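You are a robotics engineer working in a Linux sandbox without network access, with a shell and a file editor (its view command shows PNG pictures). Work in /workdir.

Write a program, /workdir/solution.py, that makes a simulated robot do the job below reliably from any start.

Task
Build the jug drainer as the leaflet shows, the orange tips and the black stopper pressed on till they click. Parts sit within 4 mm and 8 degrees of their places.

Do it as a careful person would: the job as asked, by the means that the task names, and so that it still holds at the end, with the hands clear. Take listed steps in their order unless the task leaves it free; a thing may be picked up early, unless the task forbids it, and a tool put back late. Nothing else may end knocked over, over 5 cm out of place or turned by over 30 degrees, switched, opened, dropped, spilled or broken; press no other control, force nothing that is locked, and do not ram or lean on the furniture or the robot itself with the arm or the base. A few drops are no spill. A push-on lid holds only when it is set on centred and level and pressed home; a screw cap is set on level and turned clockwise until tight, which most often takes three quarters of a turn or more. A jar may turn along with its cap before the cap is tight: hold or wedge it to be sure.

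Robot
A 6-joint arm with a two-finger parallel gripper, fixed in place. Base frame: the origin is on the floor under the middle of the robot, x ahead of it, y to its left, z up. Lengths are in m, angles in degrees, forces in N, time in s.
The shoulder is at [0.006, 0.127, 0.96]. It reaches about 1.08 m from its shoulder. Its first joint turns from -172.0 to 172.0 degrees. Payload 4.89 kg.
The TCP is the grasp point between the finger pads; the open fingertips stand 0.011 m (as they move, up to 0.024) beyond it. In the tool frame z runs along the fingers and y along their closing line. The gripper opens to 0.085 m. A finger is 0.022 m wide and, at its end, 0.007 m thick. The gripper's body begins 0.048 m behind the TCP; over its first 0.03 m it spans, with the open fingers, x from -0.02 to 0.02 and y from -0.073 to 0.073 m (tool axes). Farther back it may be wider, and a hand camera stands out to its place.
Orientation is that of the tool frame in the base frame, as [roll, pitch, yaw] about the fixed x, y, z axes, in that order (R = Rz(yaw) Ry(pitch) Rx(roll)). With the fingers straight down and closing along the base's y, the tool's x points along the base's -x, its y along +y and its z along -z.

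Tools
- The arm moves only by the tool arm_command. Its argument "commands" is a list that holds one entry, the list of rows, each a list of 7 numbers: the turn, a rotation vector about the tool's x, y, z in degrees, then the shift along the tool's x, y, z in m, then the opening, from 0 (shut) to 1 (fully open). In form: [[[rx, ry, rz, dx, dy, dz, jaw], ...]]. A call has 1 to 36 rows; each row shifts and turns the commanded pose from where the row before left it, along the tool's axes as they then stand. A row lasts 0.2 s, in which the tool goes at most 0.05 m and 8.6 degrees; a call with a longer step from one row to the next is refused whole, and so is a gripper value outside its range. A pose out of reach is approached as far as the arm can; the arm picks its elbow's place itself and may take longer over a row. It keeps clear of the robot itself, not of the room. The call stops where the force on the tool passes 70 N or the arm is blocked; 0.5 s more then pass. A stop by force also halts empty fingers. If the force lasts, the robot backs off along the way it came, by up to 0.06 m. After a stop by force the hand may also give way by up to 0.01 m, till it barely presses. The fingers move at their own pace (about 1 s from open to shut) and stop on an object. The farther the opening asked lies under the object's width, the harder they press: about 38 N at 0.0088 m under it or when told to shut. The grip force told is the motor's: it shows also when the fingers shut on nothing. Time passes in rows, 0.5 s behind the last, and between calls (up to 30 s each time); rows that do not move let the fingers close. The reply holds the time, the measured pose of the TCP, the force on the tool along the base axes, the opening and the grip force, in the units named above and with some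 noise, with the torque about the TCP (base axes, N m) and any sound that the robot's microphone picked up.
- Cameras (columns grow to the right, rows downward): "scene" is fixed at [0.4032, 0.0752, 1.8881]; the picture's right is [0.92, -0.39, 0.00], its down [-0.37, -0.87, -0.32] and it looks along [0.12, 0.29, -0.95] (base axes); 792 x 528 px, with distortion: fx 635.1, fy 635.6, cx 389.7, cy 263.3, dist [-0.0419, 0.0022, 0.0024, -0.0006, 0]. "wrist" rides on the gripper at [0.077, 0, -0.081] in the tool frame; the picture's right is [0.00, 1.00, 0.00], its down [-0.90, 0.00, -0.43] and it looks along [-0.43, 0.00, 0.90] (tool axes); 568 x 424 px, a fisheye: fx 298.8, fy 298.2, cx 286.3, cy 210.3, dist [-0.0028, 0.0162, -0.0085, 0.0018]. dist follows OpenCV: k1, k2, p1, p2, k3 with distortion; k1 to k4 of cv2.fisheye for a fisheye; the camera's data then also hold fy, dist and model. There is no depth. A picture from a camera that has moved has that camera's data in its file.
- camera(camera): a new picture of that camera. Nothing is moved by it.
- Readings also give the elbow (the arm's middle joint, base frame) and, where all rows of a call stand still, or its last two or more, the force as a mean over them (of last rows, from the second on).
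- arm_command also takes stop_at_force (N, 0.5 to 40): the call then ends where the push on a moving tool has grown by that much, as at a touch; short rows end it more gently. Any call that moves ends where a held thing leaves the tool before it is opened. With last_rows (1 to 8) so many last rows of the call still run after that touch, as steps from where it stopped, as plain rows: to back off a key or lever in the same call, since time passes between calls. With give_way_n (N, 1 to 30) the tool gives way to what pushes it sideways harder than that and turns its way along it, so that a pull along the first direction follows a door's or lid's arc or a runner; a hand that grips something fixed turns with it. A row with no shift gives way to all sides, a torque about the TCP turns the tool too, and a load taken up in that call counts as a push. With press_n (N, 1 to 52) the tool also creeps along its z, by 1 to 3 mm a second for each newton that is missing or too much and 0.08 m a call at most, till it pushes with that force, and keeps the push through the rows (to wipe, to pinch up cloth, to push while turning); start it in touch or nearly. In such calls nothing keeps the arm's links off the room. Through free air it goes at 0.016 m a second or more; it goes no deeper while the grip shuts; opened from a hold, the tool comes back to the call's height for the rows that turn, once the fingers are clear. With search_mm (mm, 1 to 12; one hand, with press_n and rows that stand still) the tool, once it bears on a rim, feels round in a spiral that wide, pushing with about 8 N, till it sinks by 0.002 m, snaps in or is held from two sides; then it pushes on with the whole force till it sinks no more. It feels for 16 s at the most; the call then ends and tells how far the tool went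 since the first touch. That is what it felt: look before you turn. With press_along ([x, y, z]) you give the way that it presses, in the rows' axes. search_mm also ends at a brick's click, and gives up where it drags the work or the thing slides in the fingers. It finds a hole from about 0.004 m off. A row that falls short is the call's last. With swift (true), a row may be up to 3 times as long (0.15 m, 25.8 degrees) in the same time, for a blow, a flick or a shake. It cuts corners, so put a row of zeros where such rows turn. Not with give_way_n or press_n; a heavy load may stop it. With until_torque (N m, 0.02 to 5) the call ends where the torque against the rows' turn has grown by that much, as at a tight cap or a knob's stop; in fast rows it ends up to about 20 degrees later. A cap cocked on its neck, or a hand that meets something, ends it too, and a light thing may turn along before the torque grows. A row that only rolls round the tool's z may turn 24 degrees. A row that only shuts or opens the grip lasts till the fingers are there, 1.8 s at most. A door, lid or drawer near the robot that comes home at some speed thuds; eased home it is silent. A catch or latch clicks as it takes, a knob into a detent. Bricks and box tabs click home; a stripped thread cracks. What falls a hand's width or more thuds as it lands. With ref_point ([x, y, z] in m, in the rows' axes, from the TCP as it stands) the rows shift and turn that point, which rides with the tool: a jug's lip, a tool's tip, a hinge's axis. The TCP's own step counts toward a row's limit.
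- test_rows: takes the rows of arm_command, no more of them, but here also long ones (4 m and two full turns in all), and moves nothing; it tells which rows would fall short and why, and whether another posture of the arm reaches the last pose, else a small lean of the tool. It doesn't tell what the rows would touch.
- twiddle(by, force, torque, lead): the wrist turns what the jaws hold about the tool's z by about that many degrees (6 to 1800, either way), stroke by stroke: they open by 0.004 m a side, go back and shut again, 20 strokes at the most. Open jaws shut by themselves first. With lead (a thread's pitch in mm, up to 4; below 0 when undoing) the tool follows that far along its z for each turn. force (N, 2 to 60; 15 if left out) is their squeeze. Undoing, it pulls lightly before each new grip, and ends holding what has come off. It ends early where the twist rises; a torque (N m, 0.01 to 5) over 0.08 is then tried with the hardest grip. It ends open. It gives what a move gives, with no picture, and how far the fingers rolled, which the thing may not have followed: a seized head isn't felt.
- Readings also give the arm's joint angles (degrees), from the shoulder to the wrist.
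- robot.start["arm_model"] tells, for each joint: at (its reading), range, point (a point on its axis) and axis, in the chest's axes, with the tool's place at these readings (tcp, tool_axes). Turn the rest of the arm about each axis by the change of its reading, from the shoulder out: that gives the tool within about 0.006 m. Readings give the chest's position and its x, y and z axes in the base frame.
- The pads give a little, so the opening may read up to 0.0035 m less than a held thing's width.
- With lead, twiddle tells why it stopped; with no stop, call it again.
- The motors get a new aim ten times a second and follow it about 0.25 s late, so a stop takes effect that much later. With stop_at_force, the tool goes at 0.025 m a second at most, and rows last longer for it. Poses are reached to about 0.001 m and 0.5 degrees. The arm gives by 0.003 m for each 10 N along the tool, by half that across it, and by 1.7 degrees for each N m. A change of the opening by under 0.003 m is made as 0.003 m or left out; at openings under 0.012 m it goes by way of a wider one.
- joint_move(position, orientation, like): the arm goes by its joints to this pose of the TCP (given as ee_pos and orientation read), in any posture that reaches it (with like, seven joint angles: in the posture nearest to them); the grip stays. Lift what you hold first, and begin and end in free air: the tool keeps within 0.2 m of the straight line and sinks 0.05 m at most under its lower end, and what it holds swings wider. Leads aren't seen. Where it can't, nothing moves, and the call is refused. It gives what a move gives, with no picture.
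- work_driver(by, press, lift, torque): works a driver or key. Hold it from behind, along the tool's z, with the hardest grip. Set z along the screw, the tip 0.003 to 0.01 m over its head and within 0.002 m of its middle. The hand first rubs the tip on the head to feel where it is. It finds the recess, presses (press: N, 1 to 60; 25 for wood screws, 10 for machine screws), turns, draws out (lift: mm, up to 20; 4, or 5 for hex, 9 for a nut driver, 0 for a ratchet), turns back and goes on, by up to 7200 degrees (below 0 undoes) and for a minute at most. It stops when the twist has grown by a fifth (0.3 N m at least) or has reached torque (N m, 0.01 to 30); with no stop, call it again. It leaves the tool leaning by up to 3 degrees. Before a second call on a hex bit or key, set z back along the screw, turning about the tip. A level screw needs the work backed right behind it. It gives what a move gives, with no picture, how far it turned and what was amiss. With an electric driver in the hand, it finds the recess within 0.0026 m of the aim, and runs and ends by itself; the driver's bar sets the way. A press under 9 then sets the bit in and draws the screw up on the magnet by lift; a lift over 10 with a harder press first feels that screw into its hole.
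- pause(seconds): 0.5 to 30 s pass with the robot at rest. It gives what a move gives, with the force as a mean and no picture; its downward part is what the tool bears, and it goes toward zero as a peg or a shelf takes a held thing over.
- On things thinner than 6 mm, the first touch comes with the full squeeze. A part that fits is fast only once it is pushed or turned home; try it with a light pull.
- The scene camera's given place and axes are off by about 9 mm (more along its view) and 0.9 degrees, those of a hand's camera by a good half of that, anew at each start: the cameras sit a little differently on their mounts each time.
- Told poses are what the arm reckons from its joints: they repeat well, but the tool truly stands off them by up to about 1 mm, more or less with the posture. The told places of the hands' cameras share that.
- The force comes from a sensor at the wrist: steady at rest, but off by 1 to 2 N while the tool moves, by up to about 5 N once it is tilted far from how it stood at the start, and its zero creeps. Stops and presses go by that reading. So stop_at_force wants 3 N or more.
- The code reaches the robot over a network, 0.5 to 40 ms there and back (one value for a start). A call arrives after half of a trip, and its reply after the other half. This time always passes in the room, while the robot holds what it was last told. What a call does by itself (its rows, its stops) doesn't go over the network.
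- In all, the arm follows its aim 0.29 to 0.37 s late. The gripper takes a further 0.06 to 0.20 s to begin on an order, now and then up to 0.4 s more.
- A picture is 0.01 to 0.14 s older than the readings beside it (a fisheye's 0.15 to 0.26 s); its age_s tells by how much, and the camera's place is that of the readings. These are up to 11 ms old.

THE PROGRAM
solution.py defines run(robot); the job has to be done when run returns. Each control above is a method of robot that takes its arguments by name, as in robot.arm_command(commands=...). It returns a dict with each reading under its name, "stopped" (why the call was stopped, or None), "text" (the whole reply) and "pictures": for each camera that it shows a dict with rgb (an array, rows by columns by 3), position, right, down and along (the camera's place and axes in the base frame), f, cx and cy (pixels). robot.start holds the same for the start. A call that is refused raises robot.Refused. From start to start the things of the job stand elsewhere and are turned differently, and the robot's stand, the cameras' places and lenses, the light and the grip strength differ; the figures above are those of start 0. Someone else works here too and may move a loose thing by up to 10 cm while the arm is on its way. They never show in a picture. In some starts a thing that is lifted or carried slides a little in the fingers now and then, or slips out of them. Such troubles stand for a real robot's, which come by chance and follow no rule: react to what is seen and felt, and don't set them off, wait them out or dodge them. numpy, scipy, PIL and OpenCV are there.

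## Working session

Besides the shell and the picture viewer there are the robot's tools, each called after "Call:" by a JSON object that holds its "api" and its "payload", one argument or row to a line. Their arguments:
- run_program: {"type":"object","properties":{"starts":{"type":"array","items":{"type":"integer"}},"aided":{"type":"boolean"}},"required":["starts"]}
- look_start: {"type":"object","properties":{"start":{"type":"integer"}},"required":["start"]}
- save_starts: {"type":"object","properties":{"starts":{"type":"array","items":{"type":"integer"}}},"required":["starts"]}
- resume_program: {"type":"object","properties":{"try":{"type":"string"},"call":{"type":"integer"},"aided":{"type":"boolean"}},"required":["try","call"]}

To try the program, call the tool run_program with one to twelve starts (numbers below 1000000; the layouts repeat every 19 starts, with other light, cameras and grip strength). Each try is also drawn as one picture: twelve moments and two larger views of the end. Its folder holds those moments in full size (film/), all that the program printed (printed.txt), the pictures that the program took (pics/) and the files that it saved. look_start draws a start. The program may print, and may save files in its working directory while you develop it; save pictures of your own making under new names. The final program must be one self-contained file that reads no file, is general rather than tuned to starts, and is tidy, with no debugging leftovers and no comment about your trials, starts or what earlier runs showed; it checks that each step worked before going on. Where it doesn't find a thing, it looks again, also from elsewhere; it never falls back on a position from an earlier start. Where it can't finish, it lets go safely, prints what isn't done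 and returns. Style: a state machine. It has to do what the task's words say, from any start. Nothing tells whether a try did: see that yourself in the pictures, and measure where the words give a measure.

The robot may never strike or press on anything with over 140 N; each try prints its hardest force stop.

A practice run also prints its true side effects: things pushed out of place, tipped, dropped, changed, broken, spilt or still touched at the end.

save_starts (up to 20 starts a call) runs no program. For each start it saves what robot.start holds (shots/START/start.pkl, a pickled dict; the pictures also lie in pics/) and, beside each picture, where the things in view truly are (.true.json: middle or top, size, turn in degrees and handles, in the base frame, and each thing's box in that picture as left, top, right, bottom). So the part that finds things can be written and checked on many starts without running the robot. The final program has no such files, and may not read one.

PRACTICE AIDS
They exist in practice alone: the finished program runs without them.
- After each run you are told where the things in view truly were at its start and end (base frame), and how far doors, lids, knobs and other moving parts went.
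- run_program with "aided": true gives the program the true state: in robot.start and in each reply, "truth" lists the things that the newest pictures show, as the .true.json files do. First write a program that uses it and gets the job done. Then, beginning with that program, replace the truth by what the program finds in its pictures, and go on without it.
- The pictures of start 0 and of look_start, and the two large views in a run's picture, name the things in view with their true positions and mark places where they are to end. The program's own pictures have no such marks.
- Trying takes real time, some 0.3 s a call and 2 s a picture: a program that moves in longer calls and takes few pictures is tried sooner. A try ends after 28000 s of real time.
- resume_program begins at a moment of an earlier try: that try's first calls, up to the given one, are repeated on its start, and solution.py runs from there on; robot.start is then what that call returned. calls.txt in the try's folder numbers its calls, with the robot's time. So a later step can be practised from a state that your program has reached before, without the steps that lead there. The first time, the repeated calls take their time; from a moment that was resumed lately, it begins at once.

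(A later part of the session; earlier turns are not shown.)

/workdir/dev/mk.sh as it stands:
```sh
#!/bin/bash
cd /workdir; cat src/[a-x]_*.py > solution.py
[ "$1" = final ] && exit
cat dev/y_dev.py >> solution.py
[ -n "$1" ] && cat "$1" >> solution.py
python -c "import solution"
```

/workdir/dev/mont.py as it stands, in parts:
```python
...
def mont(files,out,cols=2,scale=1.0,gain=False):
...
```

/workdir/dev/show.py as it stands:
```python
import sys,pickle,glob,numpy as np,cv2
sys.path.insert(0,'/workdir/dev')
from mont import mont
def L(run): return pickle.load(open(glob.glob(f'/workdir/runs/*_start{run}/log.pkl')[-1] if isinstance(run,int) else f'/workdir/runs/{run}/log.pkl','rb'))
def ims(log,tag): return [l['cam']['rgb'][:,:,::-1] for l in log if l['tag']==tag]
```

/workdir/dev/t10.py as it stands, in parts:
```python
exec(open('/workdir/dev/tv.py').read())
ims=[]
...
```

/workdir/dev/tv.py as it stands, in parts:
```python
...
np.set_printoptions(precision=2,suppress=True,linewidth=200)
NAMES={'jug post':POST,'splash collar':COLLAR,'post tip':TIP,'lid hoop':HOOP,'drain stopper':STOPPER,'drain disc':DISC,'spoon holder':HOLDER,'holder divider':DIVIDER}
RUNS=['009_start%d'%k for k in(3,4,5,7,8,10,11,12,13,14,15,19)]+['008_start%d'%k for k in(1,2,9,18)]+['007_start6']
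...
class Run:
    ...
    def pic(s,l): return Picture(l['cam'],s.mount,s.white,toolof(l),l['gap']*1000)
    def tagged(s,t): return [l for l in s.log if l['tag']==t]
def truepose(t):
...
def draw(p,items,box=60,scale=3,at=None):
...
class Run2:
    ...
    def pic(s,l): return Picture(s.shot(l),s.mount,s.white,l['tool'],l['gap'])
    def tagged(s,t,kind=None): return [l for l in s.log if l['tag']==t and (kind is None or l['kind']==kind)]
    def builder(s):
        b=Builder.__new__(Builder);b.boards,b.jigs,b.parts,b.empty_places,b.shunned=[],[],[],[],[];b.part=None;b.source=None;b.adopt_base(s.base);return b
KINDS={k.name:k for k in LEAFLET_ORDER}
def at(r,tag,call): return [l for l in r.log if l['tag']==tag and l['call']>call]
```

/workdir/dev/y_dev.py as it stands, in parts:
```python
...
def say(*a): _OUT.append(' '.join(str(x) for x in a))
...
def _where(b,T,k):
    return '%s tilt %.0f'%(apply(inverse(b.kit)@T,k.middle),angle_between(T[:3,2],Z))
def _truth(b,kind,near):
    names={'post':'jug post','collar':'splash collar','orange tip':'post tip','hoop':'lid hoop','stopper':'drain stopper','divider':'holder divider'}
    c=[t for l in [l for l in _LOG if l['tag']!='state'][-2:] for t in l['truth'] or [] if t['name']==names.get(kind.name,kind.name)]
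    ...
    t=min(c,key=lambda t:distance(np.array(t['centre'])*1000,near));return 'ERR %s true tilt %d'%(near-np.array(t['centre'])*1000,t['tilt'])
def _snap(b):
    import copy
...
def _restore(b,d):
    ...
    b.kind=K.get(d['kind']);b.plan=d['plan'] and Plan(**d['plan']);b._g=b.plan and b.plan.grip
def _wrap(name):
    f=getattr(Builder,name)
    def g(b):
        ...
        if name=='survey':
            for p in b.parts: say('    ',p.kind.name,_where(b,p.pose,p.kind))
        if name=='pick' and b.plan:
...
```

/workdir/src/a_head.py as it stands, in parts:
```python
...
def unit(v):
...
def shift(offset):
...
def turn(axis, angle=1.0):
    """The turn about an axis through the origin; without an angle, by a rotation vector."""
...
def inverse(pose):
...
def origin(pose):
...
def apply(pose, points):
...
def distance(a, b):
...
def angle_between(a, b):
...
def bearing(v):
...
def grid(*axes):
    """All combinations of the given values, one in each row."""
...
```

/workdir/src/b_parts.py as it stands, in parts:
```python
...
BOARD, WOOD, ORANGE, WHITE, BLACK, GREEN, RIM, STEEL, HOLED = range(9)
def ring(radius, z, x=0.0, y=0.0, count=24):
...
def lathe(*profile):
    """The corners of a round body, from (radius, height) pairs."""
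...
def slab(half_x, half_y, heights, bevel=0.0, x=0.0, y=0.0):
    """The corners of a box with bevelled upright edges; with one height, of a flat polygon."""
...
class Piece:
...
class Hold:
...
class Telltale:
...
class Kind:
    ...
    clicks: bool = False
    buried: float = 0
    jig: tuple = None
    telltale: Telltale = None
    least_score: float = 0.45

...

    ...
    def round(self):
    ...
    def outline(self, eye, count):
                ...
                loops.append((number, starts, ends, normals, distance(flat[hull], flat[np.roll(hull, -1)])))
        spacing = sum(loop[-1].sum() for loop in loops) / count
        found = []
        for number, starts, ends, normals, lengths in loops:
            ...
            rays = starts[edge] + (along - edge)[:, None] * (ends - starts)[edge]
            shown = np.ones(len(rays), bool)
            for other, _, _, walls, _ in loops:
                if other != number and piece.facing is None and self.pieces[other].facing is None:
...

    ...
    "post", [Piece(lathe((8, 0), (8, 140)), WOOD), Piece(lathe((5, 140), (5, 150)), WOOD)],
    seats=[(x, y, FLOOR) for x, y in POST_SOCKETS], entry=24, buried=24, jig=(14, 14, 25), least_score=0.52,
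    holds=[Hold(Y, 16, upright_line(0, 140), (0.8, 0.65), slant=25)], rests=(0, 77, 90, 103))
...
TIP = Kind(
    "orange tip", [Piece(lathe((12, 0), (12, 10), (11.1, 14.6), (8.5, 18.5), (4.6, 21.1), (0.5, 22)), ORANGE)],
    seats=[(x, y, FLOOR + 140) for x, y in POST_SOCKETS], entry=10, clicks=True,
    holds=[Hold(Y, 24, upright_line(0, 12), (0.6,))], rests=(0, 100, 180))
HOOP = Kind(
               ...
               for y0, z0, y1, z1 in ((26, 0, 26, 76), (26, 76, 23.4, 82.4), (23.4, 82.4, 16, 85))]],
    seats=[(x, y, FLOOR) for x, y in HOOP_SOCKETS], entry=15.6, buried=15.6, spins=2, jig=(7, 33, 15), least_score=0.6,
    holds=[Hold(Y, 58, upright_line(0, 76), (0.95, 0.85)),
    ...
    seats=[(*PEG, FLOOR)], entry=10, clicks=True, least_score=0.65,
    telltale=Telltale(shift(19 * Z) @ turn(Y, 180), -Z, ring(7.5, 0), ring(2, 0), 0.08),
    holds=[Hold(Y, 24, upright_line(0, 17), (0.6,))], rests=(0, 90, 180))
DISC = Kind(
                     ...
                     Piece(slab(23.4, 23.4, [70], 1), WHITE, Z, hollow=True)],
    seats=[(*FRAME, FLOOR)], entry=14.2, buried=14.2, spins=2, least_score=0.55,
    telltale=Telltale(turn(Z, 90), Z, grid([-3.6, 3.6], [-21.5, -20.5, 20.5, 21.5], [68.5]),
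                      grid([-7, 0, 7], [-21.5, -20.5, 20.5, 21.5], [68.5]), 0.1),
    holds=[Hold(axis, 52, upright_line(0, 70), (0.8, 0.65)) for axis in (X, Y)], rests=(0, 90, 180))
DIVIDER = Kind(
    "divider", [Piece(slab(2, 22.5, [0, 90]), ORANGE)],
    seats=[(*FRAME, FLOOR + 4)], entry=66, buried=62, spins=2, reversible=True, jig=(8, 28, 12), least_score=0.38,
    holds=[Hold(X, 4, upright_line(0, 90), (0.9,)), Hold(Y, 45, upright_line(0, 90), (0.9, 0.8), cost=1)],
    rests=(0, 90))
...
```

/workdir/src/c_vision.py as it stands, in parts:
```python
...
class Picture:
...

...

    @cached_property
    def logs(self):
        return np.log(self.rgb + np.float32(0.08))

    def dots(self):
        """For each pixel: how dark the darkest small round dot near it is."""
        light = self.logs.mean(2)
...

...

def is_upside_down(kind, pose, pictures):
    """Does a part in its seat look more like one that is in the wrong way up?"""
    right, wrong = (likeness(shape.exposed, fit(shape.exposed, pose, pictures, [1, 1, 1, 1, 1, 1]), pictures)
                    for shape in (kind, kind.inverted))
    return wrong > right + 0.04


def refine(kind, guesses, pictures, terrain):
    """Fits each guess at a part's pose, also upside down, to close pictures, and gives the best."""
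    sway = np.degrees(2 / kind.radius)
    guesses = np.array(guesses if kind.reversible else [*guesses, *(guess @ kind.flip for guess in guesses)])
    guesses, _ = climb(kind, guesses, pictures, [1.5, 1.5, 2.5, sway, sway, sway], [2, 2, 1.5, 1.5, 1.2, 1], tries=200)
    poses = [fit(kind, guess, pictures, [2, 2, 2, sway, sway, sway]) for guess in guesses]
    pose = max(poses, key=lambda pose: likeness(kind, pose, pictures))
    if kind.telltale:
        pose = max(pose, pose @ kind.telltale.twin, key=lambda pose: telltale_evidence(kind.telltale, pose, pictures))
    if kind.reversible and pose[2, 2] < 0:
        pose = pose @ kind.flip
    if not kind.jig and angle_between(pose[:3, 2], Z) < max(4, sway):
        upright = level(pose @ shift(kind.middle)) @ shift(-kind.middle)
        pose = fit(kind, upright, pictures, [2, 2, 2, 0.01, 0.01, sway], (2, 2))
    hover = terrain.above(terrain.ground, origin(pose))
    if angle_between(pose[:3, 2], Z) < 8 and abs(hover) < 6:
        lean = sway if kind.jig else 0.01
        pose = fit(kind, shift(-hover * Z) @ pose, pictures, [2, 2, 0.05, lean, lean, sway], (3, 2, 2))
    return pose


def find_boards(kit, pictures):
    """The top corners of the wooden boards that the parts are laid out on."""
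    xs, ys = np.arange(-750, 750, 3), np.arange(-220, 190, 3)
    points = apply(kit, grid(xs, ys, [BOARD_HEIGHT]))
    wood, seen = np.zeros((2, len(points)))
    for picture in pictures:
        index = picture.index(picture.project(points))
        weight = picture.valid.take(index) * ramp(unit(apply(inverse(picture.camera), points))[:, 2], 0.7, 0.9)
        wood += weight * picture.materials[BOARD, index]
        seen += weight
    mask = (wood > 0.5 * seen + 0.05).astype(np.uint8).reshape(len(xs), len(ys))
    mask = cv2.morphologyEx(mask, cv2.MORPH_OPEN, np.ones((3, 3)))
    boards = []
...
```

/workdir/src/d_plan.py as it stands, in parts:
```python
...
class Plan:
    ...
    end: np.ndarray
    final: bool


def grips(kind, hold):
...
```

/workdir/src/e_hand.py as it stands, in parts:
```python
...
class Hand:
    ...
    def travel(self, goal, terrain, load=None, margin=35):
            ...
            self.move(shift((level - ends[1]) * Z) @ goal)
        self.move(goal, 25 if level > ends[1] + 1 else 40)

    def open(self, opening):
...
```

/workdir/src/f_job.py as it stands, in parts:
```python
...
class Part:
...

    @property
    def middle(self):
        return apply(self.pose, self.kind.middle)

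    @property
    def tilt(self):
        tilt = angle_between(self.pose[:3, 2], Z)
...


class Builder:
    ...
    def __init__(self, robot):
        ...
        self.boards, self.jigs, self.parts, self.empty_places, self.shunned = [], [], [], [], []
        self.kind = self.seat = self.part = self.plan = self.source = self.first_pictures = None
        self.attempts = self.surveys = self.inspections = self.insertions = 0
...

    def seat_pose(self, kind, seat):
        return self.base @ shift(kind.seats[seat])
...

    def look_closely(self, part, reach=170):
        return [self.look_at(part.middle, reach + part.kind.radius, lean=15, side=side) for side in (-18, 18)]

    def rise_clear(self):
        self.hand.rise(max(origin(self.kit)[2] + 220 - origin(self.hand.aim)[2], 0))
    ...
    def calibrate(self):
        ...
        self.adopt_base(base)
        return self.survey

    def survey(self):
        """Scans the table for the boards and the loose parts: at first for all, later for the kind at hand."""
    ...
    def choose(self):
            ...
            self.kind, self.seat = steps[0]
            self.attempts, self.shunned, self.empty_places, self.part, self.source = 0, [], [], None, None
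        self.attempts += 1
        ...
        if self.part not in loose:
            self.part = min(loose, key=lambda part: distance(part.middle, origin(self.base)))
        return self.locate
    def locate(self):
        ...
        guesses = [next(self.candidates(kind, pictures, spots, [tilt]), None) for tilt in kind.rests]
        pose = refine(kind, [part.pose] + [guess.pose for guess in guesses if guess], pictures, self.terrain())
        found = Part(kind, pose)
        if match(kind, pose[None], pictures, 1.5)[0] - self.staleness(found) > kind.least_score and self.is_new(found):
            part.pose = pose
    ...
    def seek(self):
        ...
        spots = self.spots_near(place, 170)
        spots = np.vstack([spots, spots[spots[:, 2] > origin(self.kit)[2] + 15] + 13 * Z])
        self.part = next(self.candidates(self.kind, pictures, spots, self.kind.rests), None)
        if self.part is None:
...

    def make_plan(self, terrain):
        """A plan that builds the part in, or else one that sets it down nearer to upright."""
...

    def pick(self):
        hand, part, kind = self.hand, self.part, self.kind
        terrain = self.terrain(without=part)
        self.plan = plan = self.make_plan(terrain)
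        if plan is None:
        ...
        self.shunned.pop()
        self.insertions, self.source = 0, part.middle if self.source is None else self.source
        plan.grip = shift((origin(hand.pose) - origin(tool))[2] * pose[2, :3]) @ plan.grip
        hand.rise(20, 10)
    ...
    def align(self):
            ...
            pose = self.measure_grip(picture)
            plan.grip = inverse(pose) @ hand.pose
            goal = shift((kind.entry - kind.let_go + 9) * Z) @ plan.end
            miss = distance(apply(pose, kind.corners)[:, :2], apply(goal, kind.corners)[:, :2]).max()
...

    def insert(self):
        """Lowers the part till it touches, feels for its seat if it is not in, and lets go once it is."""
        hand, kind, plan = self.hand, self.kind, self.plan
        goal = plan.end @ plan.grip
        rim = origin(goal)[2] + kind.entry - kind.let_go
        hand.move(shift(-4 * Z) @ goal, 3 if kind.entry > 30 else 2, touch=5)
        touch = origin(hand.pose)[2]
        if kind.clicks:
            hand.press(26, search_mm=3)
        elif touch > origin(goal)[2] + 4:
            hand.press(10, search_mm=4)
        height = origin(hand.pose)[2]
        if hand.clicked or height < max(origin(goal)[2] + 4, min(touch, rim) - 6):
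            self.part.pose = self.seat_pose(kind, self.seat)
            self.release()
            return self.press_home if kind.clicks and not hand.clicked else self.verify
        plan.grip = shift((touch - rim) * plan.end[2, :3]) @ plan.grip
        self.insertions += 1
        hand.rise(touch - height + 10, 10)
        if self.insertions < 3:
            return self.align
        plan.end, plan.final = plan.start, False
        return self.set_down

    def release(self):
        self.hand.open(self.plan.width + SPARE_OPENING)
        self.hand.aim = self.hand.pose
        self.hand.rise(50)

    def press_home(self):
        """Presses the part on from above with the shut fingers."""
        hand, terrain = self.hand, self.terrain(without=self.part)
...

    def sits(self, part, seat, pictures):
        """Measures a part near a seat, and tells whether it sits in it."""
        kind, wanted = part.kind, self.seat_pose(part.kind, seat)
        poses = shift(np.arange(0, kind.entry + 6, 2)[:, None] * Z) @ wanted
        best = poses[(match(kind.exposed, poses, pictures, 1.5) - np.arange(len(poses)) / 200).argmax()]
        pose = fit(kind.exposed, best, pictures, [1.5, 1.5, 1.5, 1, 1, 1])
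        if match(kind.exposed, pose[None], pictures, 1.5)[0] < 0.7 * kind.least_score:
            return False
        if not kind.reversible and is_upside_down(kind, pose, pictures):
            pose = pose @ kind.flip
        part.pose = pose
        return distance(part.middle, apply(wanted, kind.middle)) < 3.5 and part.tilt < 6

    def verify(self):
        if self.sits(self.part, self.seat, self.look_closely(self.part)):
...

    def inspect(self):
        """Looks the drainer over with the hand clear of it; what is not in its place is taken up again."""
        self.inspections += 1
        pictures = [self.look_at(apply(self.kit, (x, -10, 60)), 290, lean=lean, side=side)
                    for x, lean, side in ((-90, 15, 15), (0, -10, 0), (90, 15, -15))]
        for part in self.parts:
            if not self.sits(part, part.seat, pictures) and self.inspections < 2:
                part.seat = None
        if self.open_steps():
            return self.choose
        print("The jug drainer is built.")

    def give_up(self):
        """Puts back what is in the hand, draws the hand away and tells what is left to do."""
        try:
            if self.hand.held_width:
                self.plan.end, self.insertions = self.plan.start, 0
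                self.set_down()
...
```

View /workdir/view/a.png

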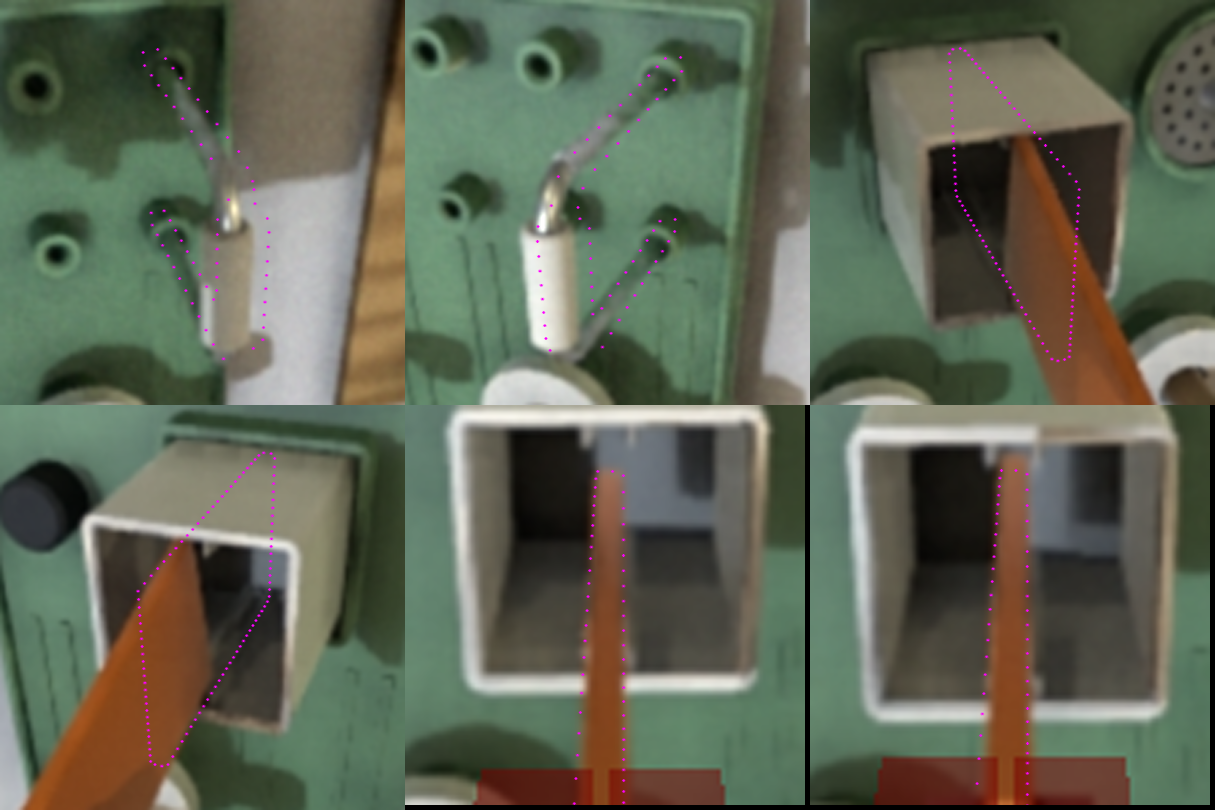

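```bash
cd /workdir; export OMP_NUM_THREADS=1 OPENBLAS_NUM_THREADS=1; cat >> dev/tv.py <<'E'
_h=open('/workdir/dev/y_dev.py').read();exec(_h[_h.index('def _snap'):_h.index('def _wrap')])
def state(r,name,call):
    l=[l for l in r.log if l['tag']=='state' and l['name']==name and l['call']>=call][0]
    b=Builder.__new__(Builder);b.hand=Hand.__new__(Hand);_restore(b,l['snap']);b.first_pictures=r.first
    return b
Run2.first=cached_property(lambda s:[s.pic(l) for l in s.tagged('survey')[:10]]);Run2.first.__set_name__(Run2,'first')
E
cat > dev/t9.py <<'E'
exec(open('/workdir/dev/tv.py').read())
data=[]
for name in('013_start3','013_start5','013_start6'):
    r=Run2(name)
    for tag in('locate','verify'):
        ls=r.tagged(tag,'orange tip')
        for a,c in zip(ls[::2],ls[1::2]):
            t=min([t for t in a['truth'] if t['name']=='post tip'],key=lambda t:distance(np.array(t['centre'])*1000,apply(a['pose'],TIP.middle)))
            data.append(([r.pic(a),r.pic(c)],truepose(t)[1],tag))
def prof(R,h,n):
    a=np.radians(np.arange(0,91,18));return [(R,0)]+[(max(R*np.cos(x),.3),h+(22-h)*np.sin(x)) for x in a]
for label,pr in [('now',None),('R12 h13',prof(12,13,0)),('R12 h16',prof(12,16,0)),('R12 h18',prof(12,18,0)),('R12.3 h10',prof(12.3,10,0))]:
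    k=TIP if pr is None else replace(TIP,pieces=[Piece(lathe(*pr),ORANGE)])
    F=[fit(k,T,ps,[2,2,2,.01,.01,1]) for ps,T,_ in data]
    print(label,np.mean([agreement(k,U,d[0]) for U,d in zip(F,data)]).round(3),np.array([origin(U)[2]-origin(d[1])[2] for U,d in zip(F,data)]).round(1))
ims=[draw(p,[(TIP,fit(TIP,T,ps,[2,2,.01,.01,.01,1]))],box=30,scale=6.5) for ps,T,_ in data[0:1]+data[3:4]+data[9:10] for p in ps]
r=Run2('013_start9')
for c in(307,349,364):
    l=at(r,'locate',c)[0];ims.append(draw(r.pic(l),[],box=45,scale=4.3,at=apply(l['pose'],TIP.middle)))
mont(ims,'view/a.png',3)
r=Run2('013_start5');b=state(r,'pick',145);t0=time.time();ter=b.terrain(without=b.part)
p=plan_move(POST,b.part.pose,alike(POST,b.seat_pose(POST,b.seat)),0,ter,True,[]);print(p and p.cost,time.time()-t0,bearing((inverse(b.kit)@b.part.pose)[:3,2]))
for h in range(0,360,45):
    T=shift(b.free_place(ter))@turn(Z,h+bearing(b.kit[:3,0]))@attitudes(POST,90,np.inf)[0];p=plan_move(POST,T,alike(POST,b.seat_pose(POST,b.seat)),0,ter,True,[]);print(h,p and p.cost)
E
python dev/t9.py
```

```text
now 0.769 [3.  2.1 2.1 2.2 2.7 2.2 2.  2.  1.9 2.1 2.  1.7 2.4 2.6 2.7 2.2 2.3 2.5]
R12 h13 0.858 [1.4 0.6 0.7 0.7 1.1 0.8 0.5 0.5 0.4 0.6 0.5 0.5 0.8 1.1 1.3 0.7 0.9 1.1]
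R12 h16 0.666 [-0.6 -1.4 -1.3 -1.4 -1.1 -1.3 -1.5 -1.5 -1.6 -1.5 -1.5 -1.3 -1.2 -0.9 -0.8 -1.3 -1.1 -0.9]
R12 h18 0.603 [-2.1 -2.9 -2.8 -2.8 -2.5 -2.8 -3.  -2.9 -3.1 -2.9 -3.  -2.9 -2.6 -2.3 -2.3 -2.8 -2.6 -2.3]
R12.3 h10 0.772 [2.3 1.4 1.6 1.5 1.9 1.6 1.4 1.3 1.4 1.5 1.6 1.5 1.7 2.  2.3 1.7 1.7 2. ]
None 0.2791001796722412 75.53631341374152
0 4.712373833104515
45 None
90 9.471656804494367
135 3.7315498465604526
180 3.9472342402392244
225 4.632159687324841
270 3.668118544256376
315 3.421147191837944
```

View /workdir/view/a.png

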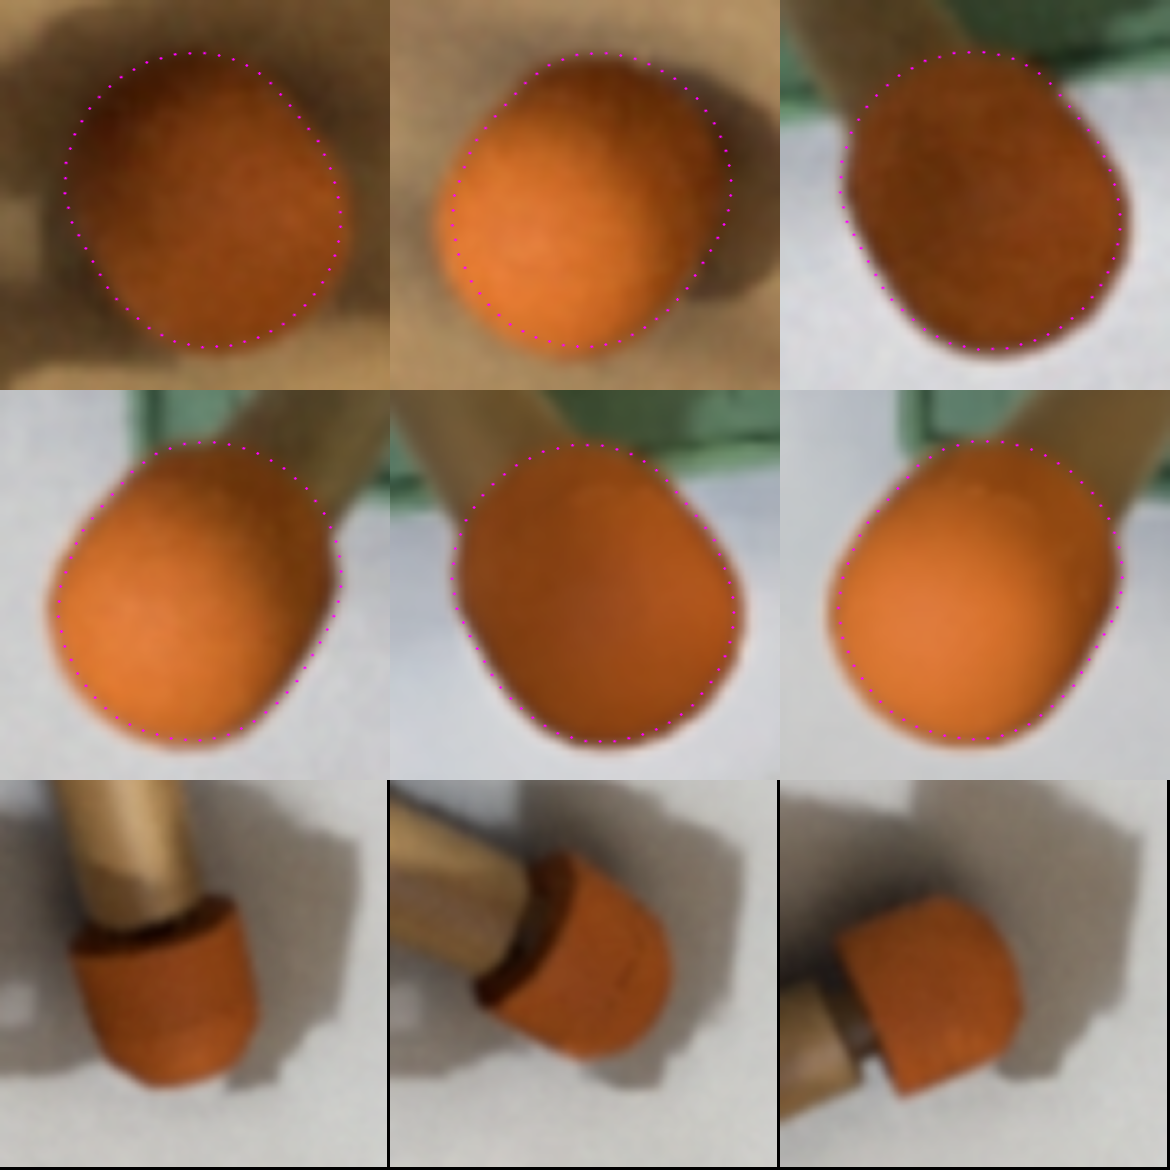

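```bash
cd /workdir; export OMP_NUM_THREADS=1 OPENBLAS_NUM_THREADS=1; python - <<'E'
def edit(p,*pairs):
    s=open(p).read()
    for a,b in pairs:
        if isinstance(a,tuple):
            i=s.index(a[0]);j=s.index(a[1],i);s=s[:i]+b+s[j:]
        else:
            assert a in s,a;s=s.replace(a,b)
    open(p,'w').write(s)
edit('src/b_parts.py',
("    buried: float = 0\n","    checked_above: float = -np.inf\n    hidden_below: float = -np.inf\n"),
("    telltale: Telltale = None\n","    telltales: list = ()\n"),
(("    @cached_property\n    def exposed","    @cached_property\n    def inverted"),'''    @cached_property
    def crown(self):
        """The upper part of it, by which it is checked once it is built in."""
        return replace(self, hidden_below=self.checked_above)

'''),
("            shown = np.ones(len(rays), bool)\n","            shown = rays[:, 2] + eye[2] > self.hidden_below\n"),
("        spacing = sum(loop[-1].sum() for loop in loops) / count\n","        spacing = sum(loop[-1].sum() for loop in loops) / count\n"),
("entry=24, buried=24,","entry=24, checked_above=90,"),
("lathe((12, 0), (12, 10), (11.1, 14.6), (8.5, 18.5), (4.6, 21.1), (0.5, 22)), ORANGE)],","lathe((12, 0), (12, 14), (11.1, 17.1), (8.5, 19.7), (4.6, 21.4), (0.5, 22)), ORANGE)],"),
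("upright_line(0, 12), (0.6,))], rests=(0, 100, 180))","upright_line(0, 14), (0.5,))], rests=(0, 90, 180), topples_upright=(15, 30))"),
("entry=15.6, buried=15.6,","entry=15, checked_above=18,"),
("    telltale=Telltale(shift(19 * Z) @ turn(Y, 180), -Z, ring(7.5, 0), ring(2, 0), 0.08),","    telltales=[Telltale(shift(19 * Z) @ turn(Y, 180), -Z, ring(7.5, 0), ring(2, 0), 0.08)],"),
("upright_line(0, 17), (0.6,))], rests=(0, 90, 180))","upright_line(0, 17), (0.6,))], rests=(0, 90, 180), topples_upright=(15, 30))"),
("entry=14.2, buried=14.2,","entry=13.5, checked_above=15,"),
(("    telltale=Telltale(turn(Z, 90)","    holds=[Hold(axis"),'''    telltales=[Telltale(shift(70 * Z) @ turn(Y, 180), Z, slab(24.7, 24.7, [70], 15), slab(17, 17, [70], 9), 0.15),
               Telltale(turn(Z, 90), Z, grid([-3.6, 3.6], [-21.5, -20.5, 20.5, 21.5], [68.5]),
                        grid([-7, 0, 7], [-21.5, -20.5, 20.5, 21.5], [68.5]), 0.1)],
'''),
("for axis in (X, Y)], rests=(0, 90, 180))","for axis in (X, Y)],\n    rests=(0, 90, 180), topples_upright=(12,))"),
("entry=66, buried=62,","entry=66, checked_above=70,"),
("holds=[Hold(X, 4, upright_line(0, 90), (0.9,)), Hold(Y, 45, upright_line(0, 90), (0.9, 0.8), cost=1)],","holds=[Hold(Y, 45, upright_line(0, 90), (0.9, 0.8)), Hold(X, 4, upright_line(0, 90), (0.9,), cost=1)],"),
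)
edit('src/c_vision.py',
(("def is_upside_down","def find_boards"),'''def is_upside_down(kind, pose, pictures):
    """Does a part in its seat look more like one that is in the wrong way up?"""
    if kind.telltales:
        return distance(follow_telltales(replace(kind, telltales=kind.telltales[:1]), pose, pictures)[:3, 2], Z) > 1
    right, wrong = (likeness(shape.crown, fit(shape.crown, pose, pictures, np.ones(6)), pictures)
                    for shape in (kind, kind.inverted))
    return wrong > right + 0.05


def follow_telltales(kind, pose, pictures):
    for sign in kind.telltales:
        pose = max(pose, pose @ sign.twin, key=lambda pose: telltale_evidence(sign, pose, pictures))
    return pose


def lay_to_rest(kind, pose, terrain):
    """The nearest pose in which the part rests flat on the ground."""
    tilt = min(kind.rests, key=lambda rest: abs(rest - angle_between(pose[:3, 2], Z)))
    heading = bearing(pose[:3, 2]) if tilt % 180 else bearing(pose[:3, 1]) - 90
    middle = apply(pose, kind.middle)
    return shift(middle - terrain.above(terrain.ground, middle) * Z) @ turn(Z, heading) @ attitudes(kind, tilt, np.inf)[0]


def refine(kind, guesses, pictures, terrain, untouched):
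    """Fits each guess at a part's pose, also upside down and at rest, to close pictures, and gives the
    likeliest. A part at rest is likelier than a leaning one, and an untouched one most likely upright."""
    sway = np.degrees(2 / kind.radius)
    lean = sway if kind.jig else 0.01
    guesses = np.array(guesses if kind.reversible else [*guesses, *(guess @ kind.flip for guess in guesses)])
    climbed, _ = climb(kind, guesses, pictures, [1.5, 1.5, 2.5, sway, sway, sway], [2, 2, 1.5, 1.5, 1.2, 1], tries=200)
    rated = []
    for guess in climbed:
        free = fit(kind, guess, pictures, [2, 2, 2, sway, sway, sway])
        if kind.reversible and free[2, 2] < 0:
            free = free @ kind.flip
        resting, _ = climb(kind, lay_to_rest(kind, free, terrain)[None], pictures, [2, 2, 0, 0, 0, sway], [2, 1.5, 1.2])
        resting = fit(kind, resting[0], pictures, [2, 2, 0.05, lean, lean, sway], (3, 2, 2))
        for pose, bonus in ((free, 0), (resting, 0.12)):
            sunk = -terrain.above(terrain.ground, apply(pose, kind.corners)).min()
            bonus += 0.12 * (untouched and pose[2, 2] > 0.9) - 0.05 * max(sunk - 2, 0)
            rated.append((likeness(kind, pose, pictures) + bonus, pose))
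    return follow_telltales(kind, max(rated, key=lambda pair: pair[0])[1], pictures)


'''))
edit('src/d_plan.py',
("    final: bool\n","    final: bool\n    slide: float = 0\n"))
edit('src/e_hand.py',
("        self.move(goal, 25 if level > ends[1] + 1 else 40)\n","        if self.move(goal, 22, touch=None if load is None or level < ends[1] + 1 else 12):\n            raise Blocked\n"))
edit('src/f_job.py',
(("    def look_closely","    def rise_clear"),'''    def look_closely(self, part):
        """Two pictures of a part from left and right; of a lying one also a third, of its nearer end."""
        reach = 170 + part.kind.radius
        pictures = [self.look_at(part.middle, reach, lean=15, side=side) for side in (-18, 18)]
        if 45 < part.tilt < 150:
            along, across = unit((inverse(self.kit) @ part.pose)[:2, 2]) * 45
            pictures.append(self.look_at(part.middle, reach, lean=abs(across) - 8, side=np.sign(across) * along))
        return pictures

'''),
("distance(part.middle, origin(self.base)))","distance(part.middle, origin(self.seat_pose(self.kind, self.seat))))"),
("pictures, self.terrain())\n","pictures, self.terrain(), self.source is None)\n"),
("        return self.survey\n\n    def survey","        return self.survey if self.kind is None else self.inspect\n\n    def survey"),
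("        spots = np.vstack([spots, spots[spots[:, 2] > origin(self.kit)[2] + 15] + 13 * Z])\n",
"""        over_seat = origin(self.seat_pose(self.kind, self.seat)) + grid([-6, -2, 2, 6], [-6, -2, 2, 6], range(0, 70, 4))
        spots = np.vstack([spots, spots[spots[:, 2] > origin(self.kit)[2] + 15] + 13 * Z, over_seat])
"""),
(("    def make_plan","    def pick"),'''    def make_plan(self, part, terrain, shunned, may_lie=True):
        """A plan that builds the part in, or else one that sets it down where it can be taken better."""
        kind, plans = self.kind, []
        if kind.jig or part.tilt < 45:
            ends = alike(kind, shift(kind.let_go * Z) @ self.seat_pose(kind, self.seat))
            plans.append(plan_move(kind, part.pose, ends, 0, terrain, True, shunned))
            if plans[0] and plans[0].cost < 7:
                return plans[0]
        places = shift(self.free_place(terrain) + Z) @ turn(Z, np.arange(0, 360, 30))
        if not kind.jig:
            ends = np.concatenate([places @ attitudes(kind, tilt, np.inf)[0] for tilt in (0, *kind.topples_upright)])
            plans.append(plan_move(kind, part.pose, ends, 3, terrain, False, shunned))
        if may_lie and kind is not DISC:
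            ends = places[::2] @ attitudes(kind, 88 if kind is HOOP else 90, np.inf)[0]
            sequels = [self.make_plan(Part(kind, end), terrain, [], may_lie=False) for end in ends]
            penalties = np.array([3 + sequel.cost if sequel else np.inf for sequel in sequels])
            plans.append(plan_move(kind, part.pose, ends, penalties, terrain, False, shunned))
        return min(filter(None, plans), key=lambda plan: plan.cost, default=None)

'''),
("self.make_plan(terrain)","self.make_plan(part, terrain, self.shunned)"),
("            plan.grip = inverse(pose) @ hand.pose\n            goal","            plan.slide += origin(hand.pose @ inverse(plan.grip))[2] - origin(pose)[2]\n            plan.grip = inverse(pose) @ hand.pose\n            goal"),
(("    def insert(self)","    def release"),'''    def insert(self):
        """Lowers the part till it touches, feels for its seat if need be, and lets go only once it is in."""
        hand, kind, plan = self.hand, self.kind, self.plan
        goal, rim = plan.end @ plan.grip, kind.entry - kind.let_go

        def height():
            return origin(hand.pose)[2] - origin(goal)[2]

        def is_in():
            return hand.clicked or height() < 4 or height() + plan.slide < min(rim - 1.7, 22)

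        touched = hand.move(shift(-(plan.slide + 6) * Z) @ goal, 2.5, touch=5)
        touch = height()
        if touched and not is_in() and (self.insertions or not kind.jig):
            hand.press(10, search_mm=4)
        if (touched or kind.let_go) and is_in():
            if not kind.let_go and not hand.clicked:
                hand.press(30 if kind.clicks else 8)
            self.part.pose = self.seat_pose(kind, self.seat)
            self.release()
            return self.press_home if kind.clicks and not hand.clicked else self.verify
        slid = max(touch - rim, -plan.slide)
        plan.grip, plan.slide = shift(slid * plan.end[2, :3]) @ plan.grip, plan.slide + slid
        hand.rise(rim + slid + 9 - height(), 8)
        self.insertions += 1
        if self.insertions < 3:
            return self.align
        plan.end, plan.final = plan.start, False
        return self.set_down

'''),
(("    def sits(","    def verify"),'''    def sits(self, part, seat, pictures):
        """Measures a part near a seat, and tells whether it sits in it."""
        kind, wanted = part.kind, self.seat_pose(part.kind, seat)
        starts = shift(np.arange(0, min(kind.entry, 15) + 1, 3)[:, None] * Z) @ wanted
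        poses, scores = climb(kind.crown, starts, pictures, [0.5, 0.5, 1, 2.5, 2.5, 1], [2.5, 2, 1.5, 1.5], starts)
        pose = poses[(scores - np.arange(len(poses)) / 100).argmax()]
        pose = fit(kind.crown, pose, pictures, [0.3, 0.3, 1, 1, 1, 1], pivot=shift(origin(pose)))
        if match(kind.crown, pose[None], pictures, 1.5)[0] < 0.7 * kind.least_score:
            return False
        part.pose = pose @ kind.flip if kind in (POST, HOLDER) and is_upside_down(kind, pose, pictures) else pose
        return distance(part.middle, apply(wanted, kind.middle)) < 4 and part.tilt < 7

'''),
(("    def inspect","    def give_up"),'''    def inspect(self):
        """Looks over what is built, with the hand clear of it; what is out of place is taken up again."""
        self.inspections += 1
        pictures = [self.look_at(apply(self.kit, (x, -10, 60)), 290, lean=lean, side=side)
                    for x, lean, side in ((-90, 15, 15), (0, -10, 0), (90, 15, -15))]
        capped = [part.seat for part in self.parts if part.kind is TIP]
        for part in self.parts:
            if part.seat is None or part.kind is POST and part.seat in capped or self.inspections > 4:
                continue
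            part.pose = self.seat_pose(part.kind, part.seat)
            if not self.sits(replace(part), part.seat, pictures) and not self.sits(part, part.seat, self.look_closely(part)):
                part.seat = None
        if self.open_steps():
            return self.choose
        print("The jug drainer is built.")

'''),
)
E
cat > dev/ed.py <<'E'
def edit(p,*pairs):
    p='/workdir/'+p;s=open(p).read()
    for a,b in pairs:
        if isinstance(a,tuple):
            i=s.index(a[0]);j=s.index(a[1],i);s=s[:i]+b+s[j:]
        else:
            assert a in s,a;s=s.replace(a,b)
    open(p,'w').write(s)
E
cat > dev/t11.py <<'E'
# replay locate / verify / inspect perception on logged pictures
exec(open('/workdir/dev/tv.py').read())
def tru(ls,k,near):
    c=[t for l in ls for t in l['truth'] or [] if NAMES.get(t['name']) is k]
    if not c: return None
    return min(c,key=lambda t:distance(np.array(t['centre'])*1000,near))
def rep(k,part,ls):
    t=tru(ls,k,part.middle)
    return 'tilt %.0f'%angle_between(part.pose[:3,2],Z)+('/%d err %s'%(t['tilt'],(part.middle-np.array(t['centre'])*1000).round(1)) if t else '')
def bad(k,part,ls):
    t=tru(ls,k,part.middle);a=angle_between(part.pose[:3,2],Z)
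    return not t or distance(part.middle,np.array(t['centre'])*1000)>1.8 or min(abs(a-t['tilt']),abs(180-a-t['tilt']) if k.reversible else 99)>3
mode=sys.argv[1]
for name in sys.argv[2:]:
    r=Run2(name);S=[l for l in r.log if l['tag']=='state'];sc={}
    for s,n in zip(S,S[1:]+[dict(call=1e9)]):
        if s['name']!=mode: continue
        ls=[l for l in r.log if l['tag']==mode and s['call']<l['call']<=n['call']];b=state(r,mode,s['call']);ps=[r.pic(l) for l in ls]
        if not ps: continue
        b.look_closely=lambda part:ps;k=b.kind
        if mode=='inspect':
            print(name,[(p.kind.name,b.sits(p,p.seat,ps[:3]),match(p.kind.crown,p.pose[None],ps[:3],1.5).round(2)[0],rep(p.kind,p,ls)) for p in b.parts if p.seat is not None and (p.kind is not POST)]);continue
        nxt=getattr(b,mode)().__name__;sh=k if mode=='locate' else k.crown;m=match(sh,b.part.pose[None],ps,1.5)[0];a=agreement(sh,b.part.pose,ps)
        if bad(k,b.part,ls) or (nxt!='pick' if mode=='locate' else b.part.seat is None): print(name,s['call'],k.name,nxt,b.part.seat,rep(k,b.part,ls),'m %.2f a %.2f'%(m,a),flush=True)
        else: sc.setdefault(k.name,[]).append('%d/%d'%(100*m,100*a))
    if sc: print(name,' '.join(k+' '+','.join(v) for k,v in sc.items()),flush=True)
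E
(python dev/t11.py locate 013_start3 013_start6 013_start9 > /tmp/a.txt 2>&1 &  (python dev/t11.py verify 013_start3 013_start5 013_start6 013_start9;python dev/t11.py inspect 013_start5; python dev/t11.py locate 013_start5) > /tmp/b.txt 2>&1; wait); cat /tmp/a.txt /tmp/b.txt
```

```text
013_start3 179 collar seek None tilt 0/0 err [-16.8  59.3   0.3] m 0.00 a 0.00
013_start3 465 spoon holder seek None tilt 90/90 err [ 5.2 -3.6  1.3] m 0.23 a 0.11
013_start3 478 spoon holder seek None tilt 82/90 err [-1.7  1.2 -3.9] m 0.34 a 0.16
013_start3 532 spoon holder seek None tilt 87/90 err [-0.5  0.7 -0.9] m 0.48 a 0.26
013_start3 587 spoon holder seek None tilt 85/90 err [-0.3  1.8 -4.2] m 0.35 a 0.15
013_start3 post 58/57,66/62,66/63 collar 88/72,90/55,91/63,88/57 orange tip 89/73,90/76,88/76 hoop 77/52,79/57,77/59 stopper 99/79 drain disc 84/66,85/61 spoon holder 69/57
013_start6 164 collar seek None tilt 12/0 err [ 61.9 -59.5   3. ] m 0.00 a 0.00
013_start6 353 hoop verify None tilt 3/4 err [ 0.  -0.5  0.1] m 0.72 a 0.53
013_start6 407 hoop seek None tilt 3/4 err [  12.3 -194.8  -15.7] m 0.14 a 0.07
013_start6 483 hoop seek None tilt 6/4 err [ -41.8 -147.   -17.3] m 0.18 a 0.10
013_start6 post 59/56,57/62,64/62,64/61 collar 88/71,88/62,88/60,91/67 orange tip 90/76,91/76,90/78 hoop 76/52
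013_start9 289 orange tip pick None tilt 63/68 err [0.2 1.  0.1] m 0.91 a 0.62
013_start9 307 orange tip pick None tilt 63/79 err [0.6 0.5 1. ] m 0.96 a 0.62
013_start9 349 orange tip pick None tilt 90/86 err [-0.7  0.3  1.5] m 0.82 a 0.56
013_start9 380 orange tip pick None tilt 76/48 err [ 0.4  0.3 -1.3] m 0.95 a 0.70
013_start9 414 orange tip seek None tilt 0/61 err [ -3.6   1.5 117.5] m 0.00 a 0.03
013_start9 post 59/47,64/61,63/65 collar 86/68,90/65,91/65 orange tip 88/72,94/84,94/79
013_start3 130 collar choose 0 tilt 3/0 err [ 0.2  0.3 -0.1] m 0.74 a 0.56
013_start3 158 collar choose 1 tilt 4/0 err [ 0.1  0.6 -0.4] m 0.74 a 0.54
013_start3 278 orange tip choose 1 tilt 5/0 err [-0.1 -0.7  0.5] m 0.96 a 0.78
013_start3 439 drain disc choose 0 tilt 5/0 err [1.7 0.7 2.2] m 0.83 a 0.63
013_start3 post 86/79,94/85,91/81 collar 73/53 orange tip 96/80,95/73 hoop 74/58,82/59,78/64 stopper 85/84
013_start5 263 collar choose 1 tilt 4/0 err [ 0.3 -0.4 -1. ] m 0.78 a 0.64
013_start5 291 collar choose 2 tilt 4/0 err [-0.9  0.   0.6] m 0.73 a 0.50
013_start5 612 divider choose 0 tilt 3/15 err [ -6.9  -4.5 -56.3] m 0.39 a 0.21
013_start5 post 90/85,94/88,89/74 collar 78/60 orange tip 96/79,96/82,95/80 hoop 73/55,80/67,76/64 stopper 94/82 drain disc 81/50 spoon holder 89/72,88/75
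013_start6 149 collar choose 0 tilt 3/0 err [-1.  -0.3 -0.3] m 0.76 a 0.55
013_start6 224 collar choose 2 tilt 3/0 err [-0.7 -0.5  0.4] m 0.73 a 0.61
013_start6 post 84/86,92/85,90/76 collar 76/63 orange tip 96/81,96/75,94/75 hoop 72/61
013_start9 84 post choose 1 tilt 0/0 err [-0.3  1.1 -1.5] m 0.89 a 0.81
013_start9 134 collar choose 0 tilt 6/0 err [ 0.1 -0.4  1.5] m 0.76 a 0.52
013_start9 409 orange tip choose None tilt 0/61 err [ -3.6   1.5 117.5] m 0.00 a 0.03
013_start9 post 75/76,82/75 collar 73/56,71/53
013_start5 [('collar', np.True_, np.float64(0.79), 'tilt 3/0 err [ 0.4 -0.4 -1. ]'), ('collar', np.True_, np.float64(0.73), 'tilt 4/0 err [-0.1 -0.7  0.4]'), ('collar', np.True_, np.float64(0.79), 'tilt 2/0 err [-0.  -0.9  0.5]'), ('orange tip', np.True_, np.float64(0.88), 'tilt 2/0 err [-0.4 -0.2  0.7]'), ('orange tip', np.True_, np.float64(0.88), 'tilt 2/0 err [-0.2 -0.2 -0.5]'), ('orange tip', np.True_, np.float64(0.91), 'tilt 1/0 err [-0.4 -0.4  0.3]'), ('hoop', np.True_, np.float64(0.74), 'tilt 0/0 err [-0.6 -0.6 -0.3]'), ('hoop', np.True_, np.float64(0.75), 'tilt 1/0 err [-0.6 -1.2 -0. ]'), ('hoop', np.True_, np.float64(0.76), 'tilt 1/0 err [-0.4 -0.6 -0.6]'), ('stopper', False, np.float64(0.46), 'tilt 0'), ('spoon holder', np.True_, np.float64(0.57), 'tilt 1/0 err [-0.3 -0.7 -0. ]'), ('divider', np.False_, np.float64(0.33), 'tilt 5/15 err [ -5.9  -3.4 -45.5]'), ('drain disc', np.True_, np.float64(0.85), 'tilt 1/0 err [ 0.7 -0.4  0.5]')]
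013_start5 559 spoon holder verify None tilt 1/0 err [0.1 0.3 0.2] m 0.76 a 0.65
013_start5 623 post seek None tilt 1/0 err [-0.3 -0.2 -0.8] m 0.29 a 0.30
013_start5 656 post seek None tilt 92/0 err [  32.9 -125.7  -85.9] m 0.44 a 0.32
013_start5 667 post seek None tilt 93/0 err [  70.  -100.2  -87.3] m 0.49 a 0.34
013_start5 678 post seek None tilt 89/0 err [  32.  -125.2  -88.1] m 0.45 a 0.27
013_start5 689 post pick None tilt 89/0 err [   9.1 -223.5  -77.6] m 0.56 a 0.45
013_start5 701 post pick None tilt 91/0 err [   9.2 -222.   -77.5] m 0.58 a 0.48
013_start5 709 post pick None tilt 90/0 err [   9.4 -222.1  -77.6] m 0.61 a 0.51
013_start5 721 post pick None tilt 91/0 err [   9.3 -222.3  -77.6] m 0.57 a 0.45
013_start5 733 post pick None tilt 91/0 err [   9.3 -222.4  -77.6] m 0.59 a 0.49
013_start5 744 post pick None tilt 90/0 err [   9.7 -222.3  -77.6] m 0.60 a 0.44
013_start5 755 post pick None tilt 90/0 err [   4.8 -215.4  -77.6] m 0.54 a 0.42
013_start5 761 post pick None tilt 91/0 err [   9.  -222.   -77.6] m 0.56 a 0.44
013_start5 post 65/59,77/71,68/68,67/59,67/61,63/62,65/63,64/63,62/60 collar 87/63,91/69,92/67 orange tip 88/77,91/82,90/78 hoop 75/58,80/58,78/59 stopper 97/87 drain disc 82/54,82/61 spoon holder 77/63 divider 42/50
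```

```bash
cd /workdir; export OMP_NUM_THREADS=1 OPENBLAS_NUM_THREADS=1; cat > dev/t9.py <<'E'
exec(open('/workdir/dev/tv.py').read())
r=Run2('013_start3');ims=[]
for c in(465,478,532,587):
    b=state(r,'locate',c);ls=at(r,'locate',c)[:2];ps=[r.pic(l) for l in ls];k=HOLDER;part=b.part
    spots=b.spots_near(part.middle,12);g=[search(k,ps,spots,[t])[0] for t in k.rests]
    T=refine(k,[part.pose]+[x[1] for x in g],ps,b.terrain(),False);t=[t for t in ls[0]['truth'] if t['name']=='spoon holder'][0]
    print([round(x[0],2) for x in g],apply(T,k.middle)-np.array(t['centre'])*1000,T[:3,2],match(k,T[None],ps,1.5),agreement(k,T,ps))
    if c in(465,532):
        ims+=[draw(p,[(k,T)],box=100,scale=1.5) for p in ps]
        for p in ps:
            p.rgb=np.dstack([p.materials[WHITE].reshape(p.valid.shape)]*3);ims.append(draw(p,[(k,T)],box=100,scale=1.5))
mont(ims,'view/a.png',4)
E
python dev/t9.py
```

```text
[np.float64(0.46), np.float64(0.59), np.float64(0.46)] [-0.17  0.22  0.26] [-0.87  0.49 -0.  ] [0.47] 0.3686895776064076
[np.float64(0.42), np.float64(0.59), np.float64(0.49)] [-0.48  0.06  0.25] [-0.88  0.48  0.  ] [0.51] 0.36909312512953224
[np.float64(0.48), np.float64(0.58), np.float64(0.52)] [-0.04 -0.15  0.26] [-0.87  0.49 -0.  ] [0.49] 0.3536029273111435
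[np.float64(0.4), np.float64(0.58), np.float64(0.51)] [-0.31 -0.07  0.26] [-0.87  0.49 -0.  ] [0.5] 0.33456764662812266
```

View /workdir/view/a.png

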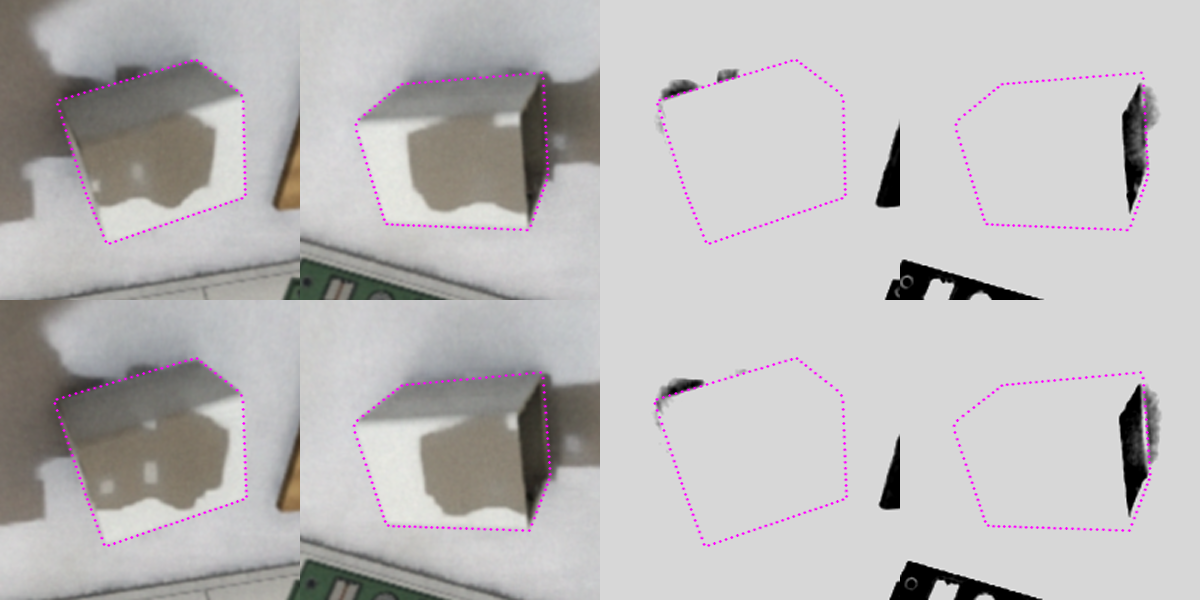

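```bash
cd /workdir; python - <<'E'
import sys;sys.path.insert(0,'dev')
from ed import edit
edit('src/b_parts.py',("checked_above=15, spins=2, least_score=0.55","checked_above=15, spins=2, least_score=0.5"))
edit('src/f_job.py',
("self.plan = self.source = self.first_pictures = None","self.plan = self.first_pictures = None\n        self.sources = {}"),
("    def seat_pose(",'''    @property
    def source(self):
        """Where the part for the step at hand was first taken from, or None."""
        return self.sources.get((self.kind.name, self.seat)) if self.kind else None

    def seat_pose('''),
("self.part, self.source = 0, [], [], None, None","self.part = 0, [], [], None"),
("        self.insertions, self.source = 0, part.middle if self.source is None else self.source\n","        self.sources.setdefault((kind.name, self.seat), part.middle)\n        self.insertions = 0\n"),
("- self.staleness(found) > kind.least_score and","- self.staleness(found) > 0.8 * kind.least_score and"),
("pictures, 1.5)[0] < 0.7 * kind.least_score:\n            return False","pictures, 1.5)[0] < 0.48:\n            return False"),
("< 4 and part.tilt < 7","< 4 and part.tilt < 6 + 120 / kind.radius"),
)
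edit('dev/tv.py',("b.source=None;","b.sources={};b.kind=None;"),("_restore(b,l['snap']);","d=dict(l['snap']);src=d.pop('source',None);d.setdefault('sources',{} if src is None else {(d['kind'],d['seat']):src});_restore(b,d);"))
edit('dev/y_dev.py',("            for p in b.parts: say(","            for p in [p for p in b.parts if b.kind in(None,p.kind) and p.seat is None]: say("))
E
dev/mk.sh
```

```text
(no output)
```

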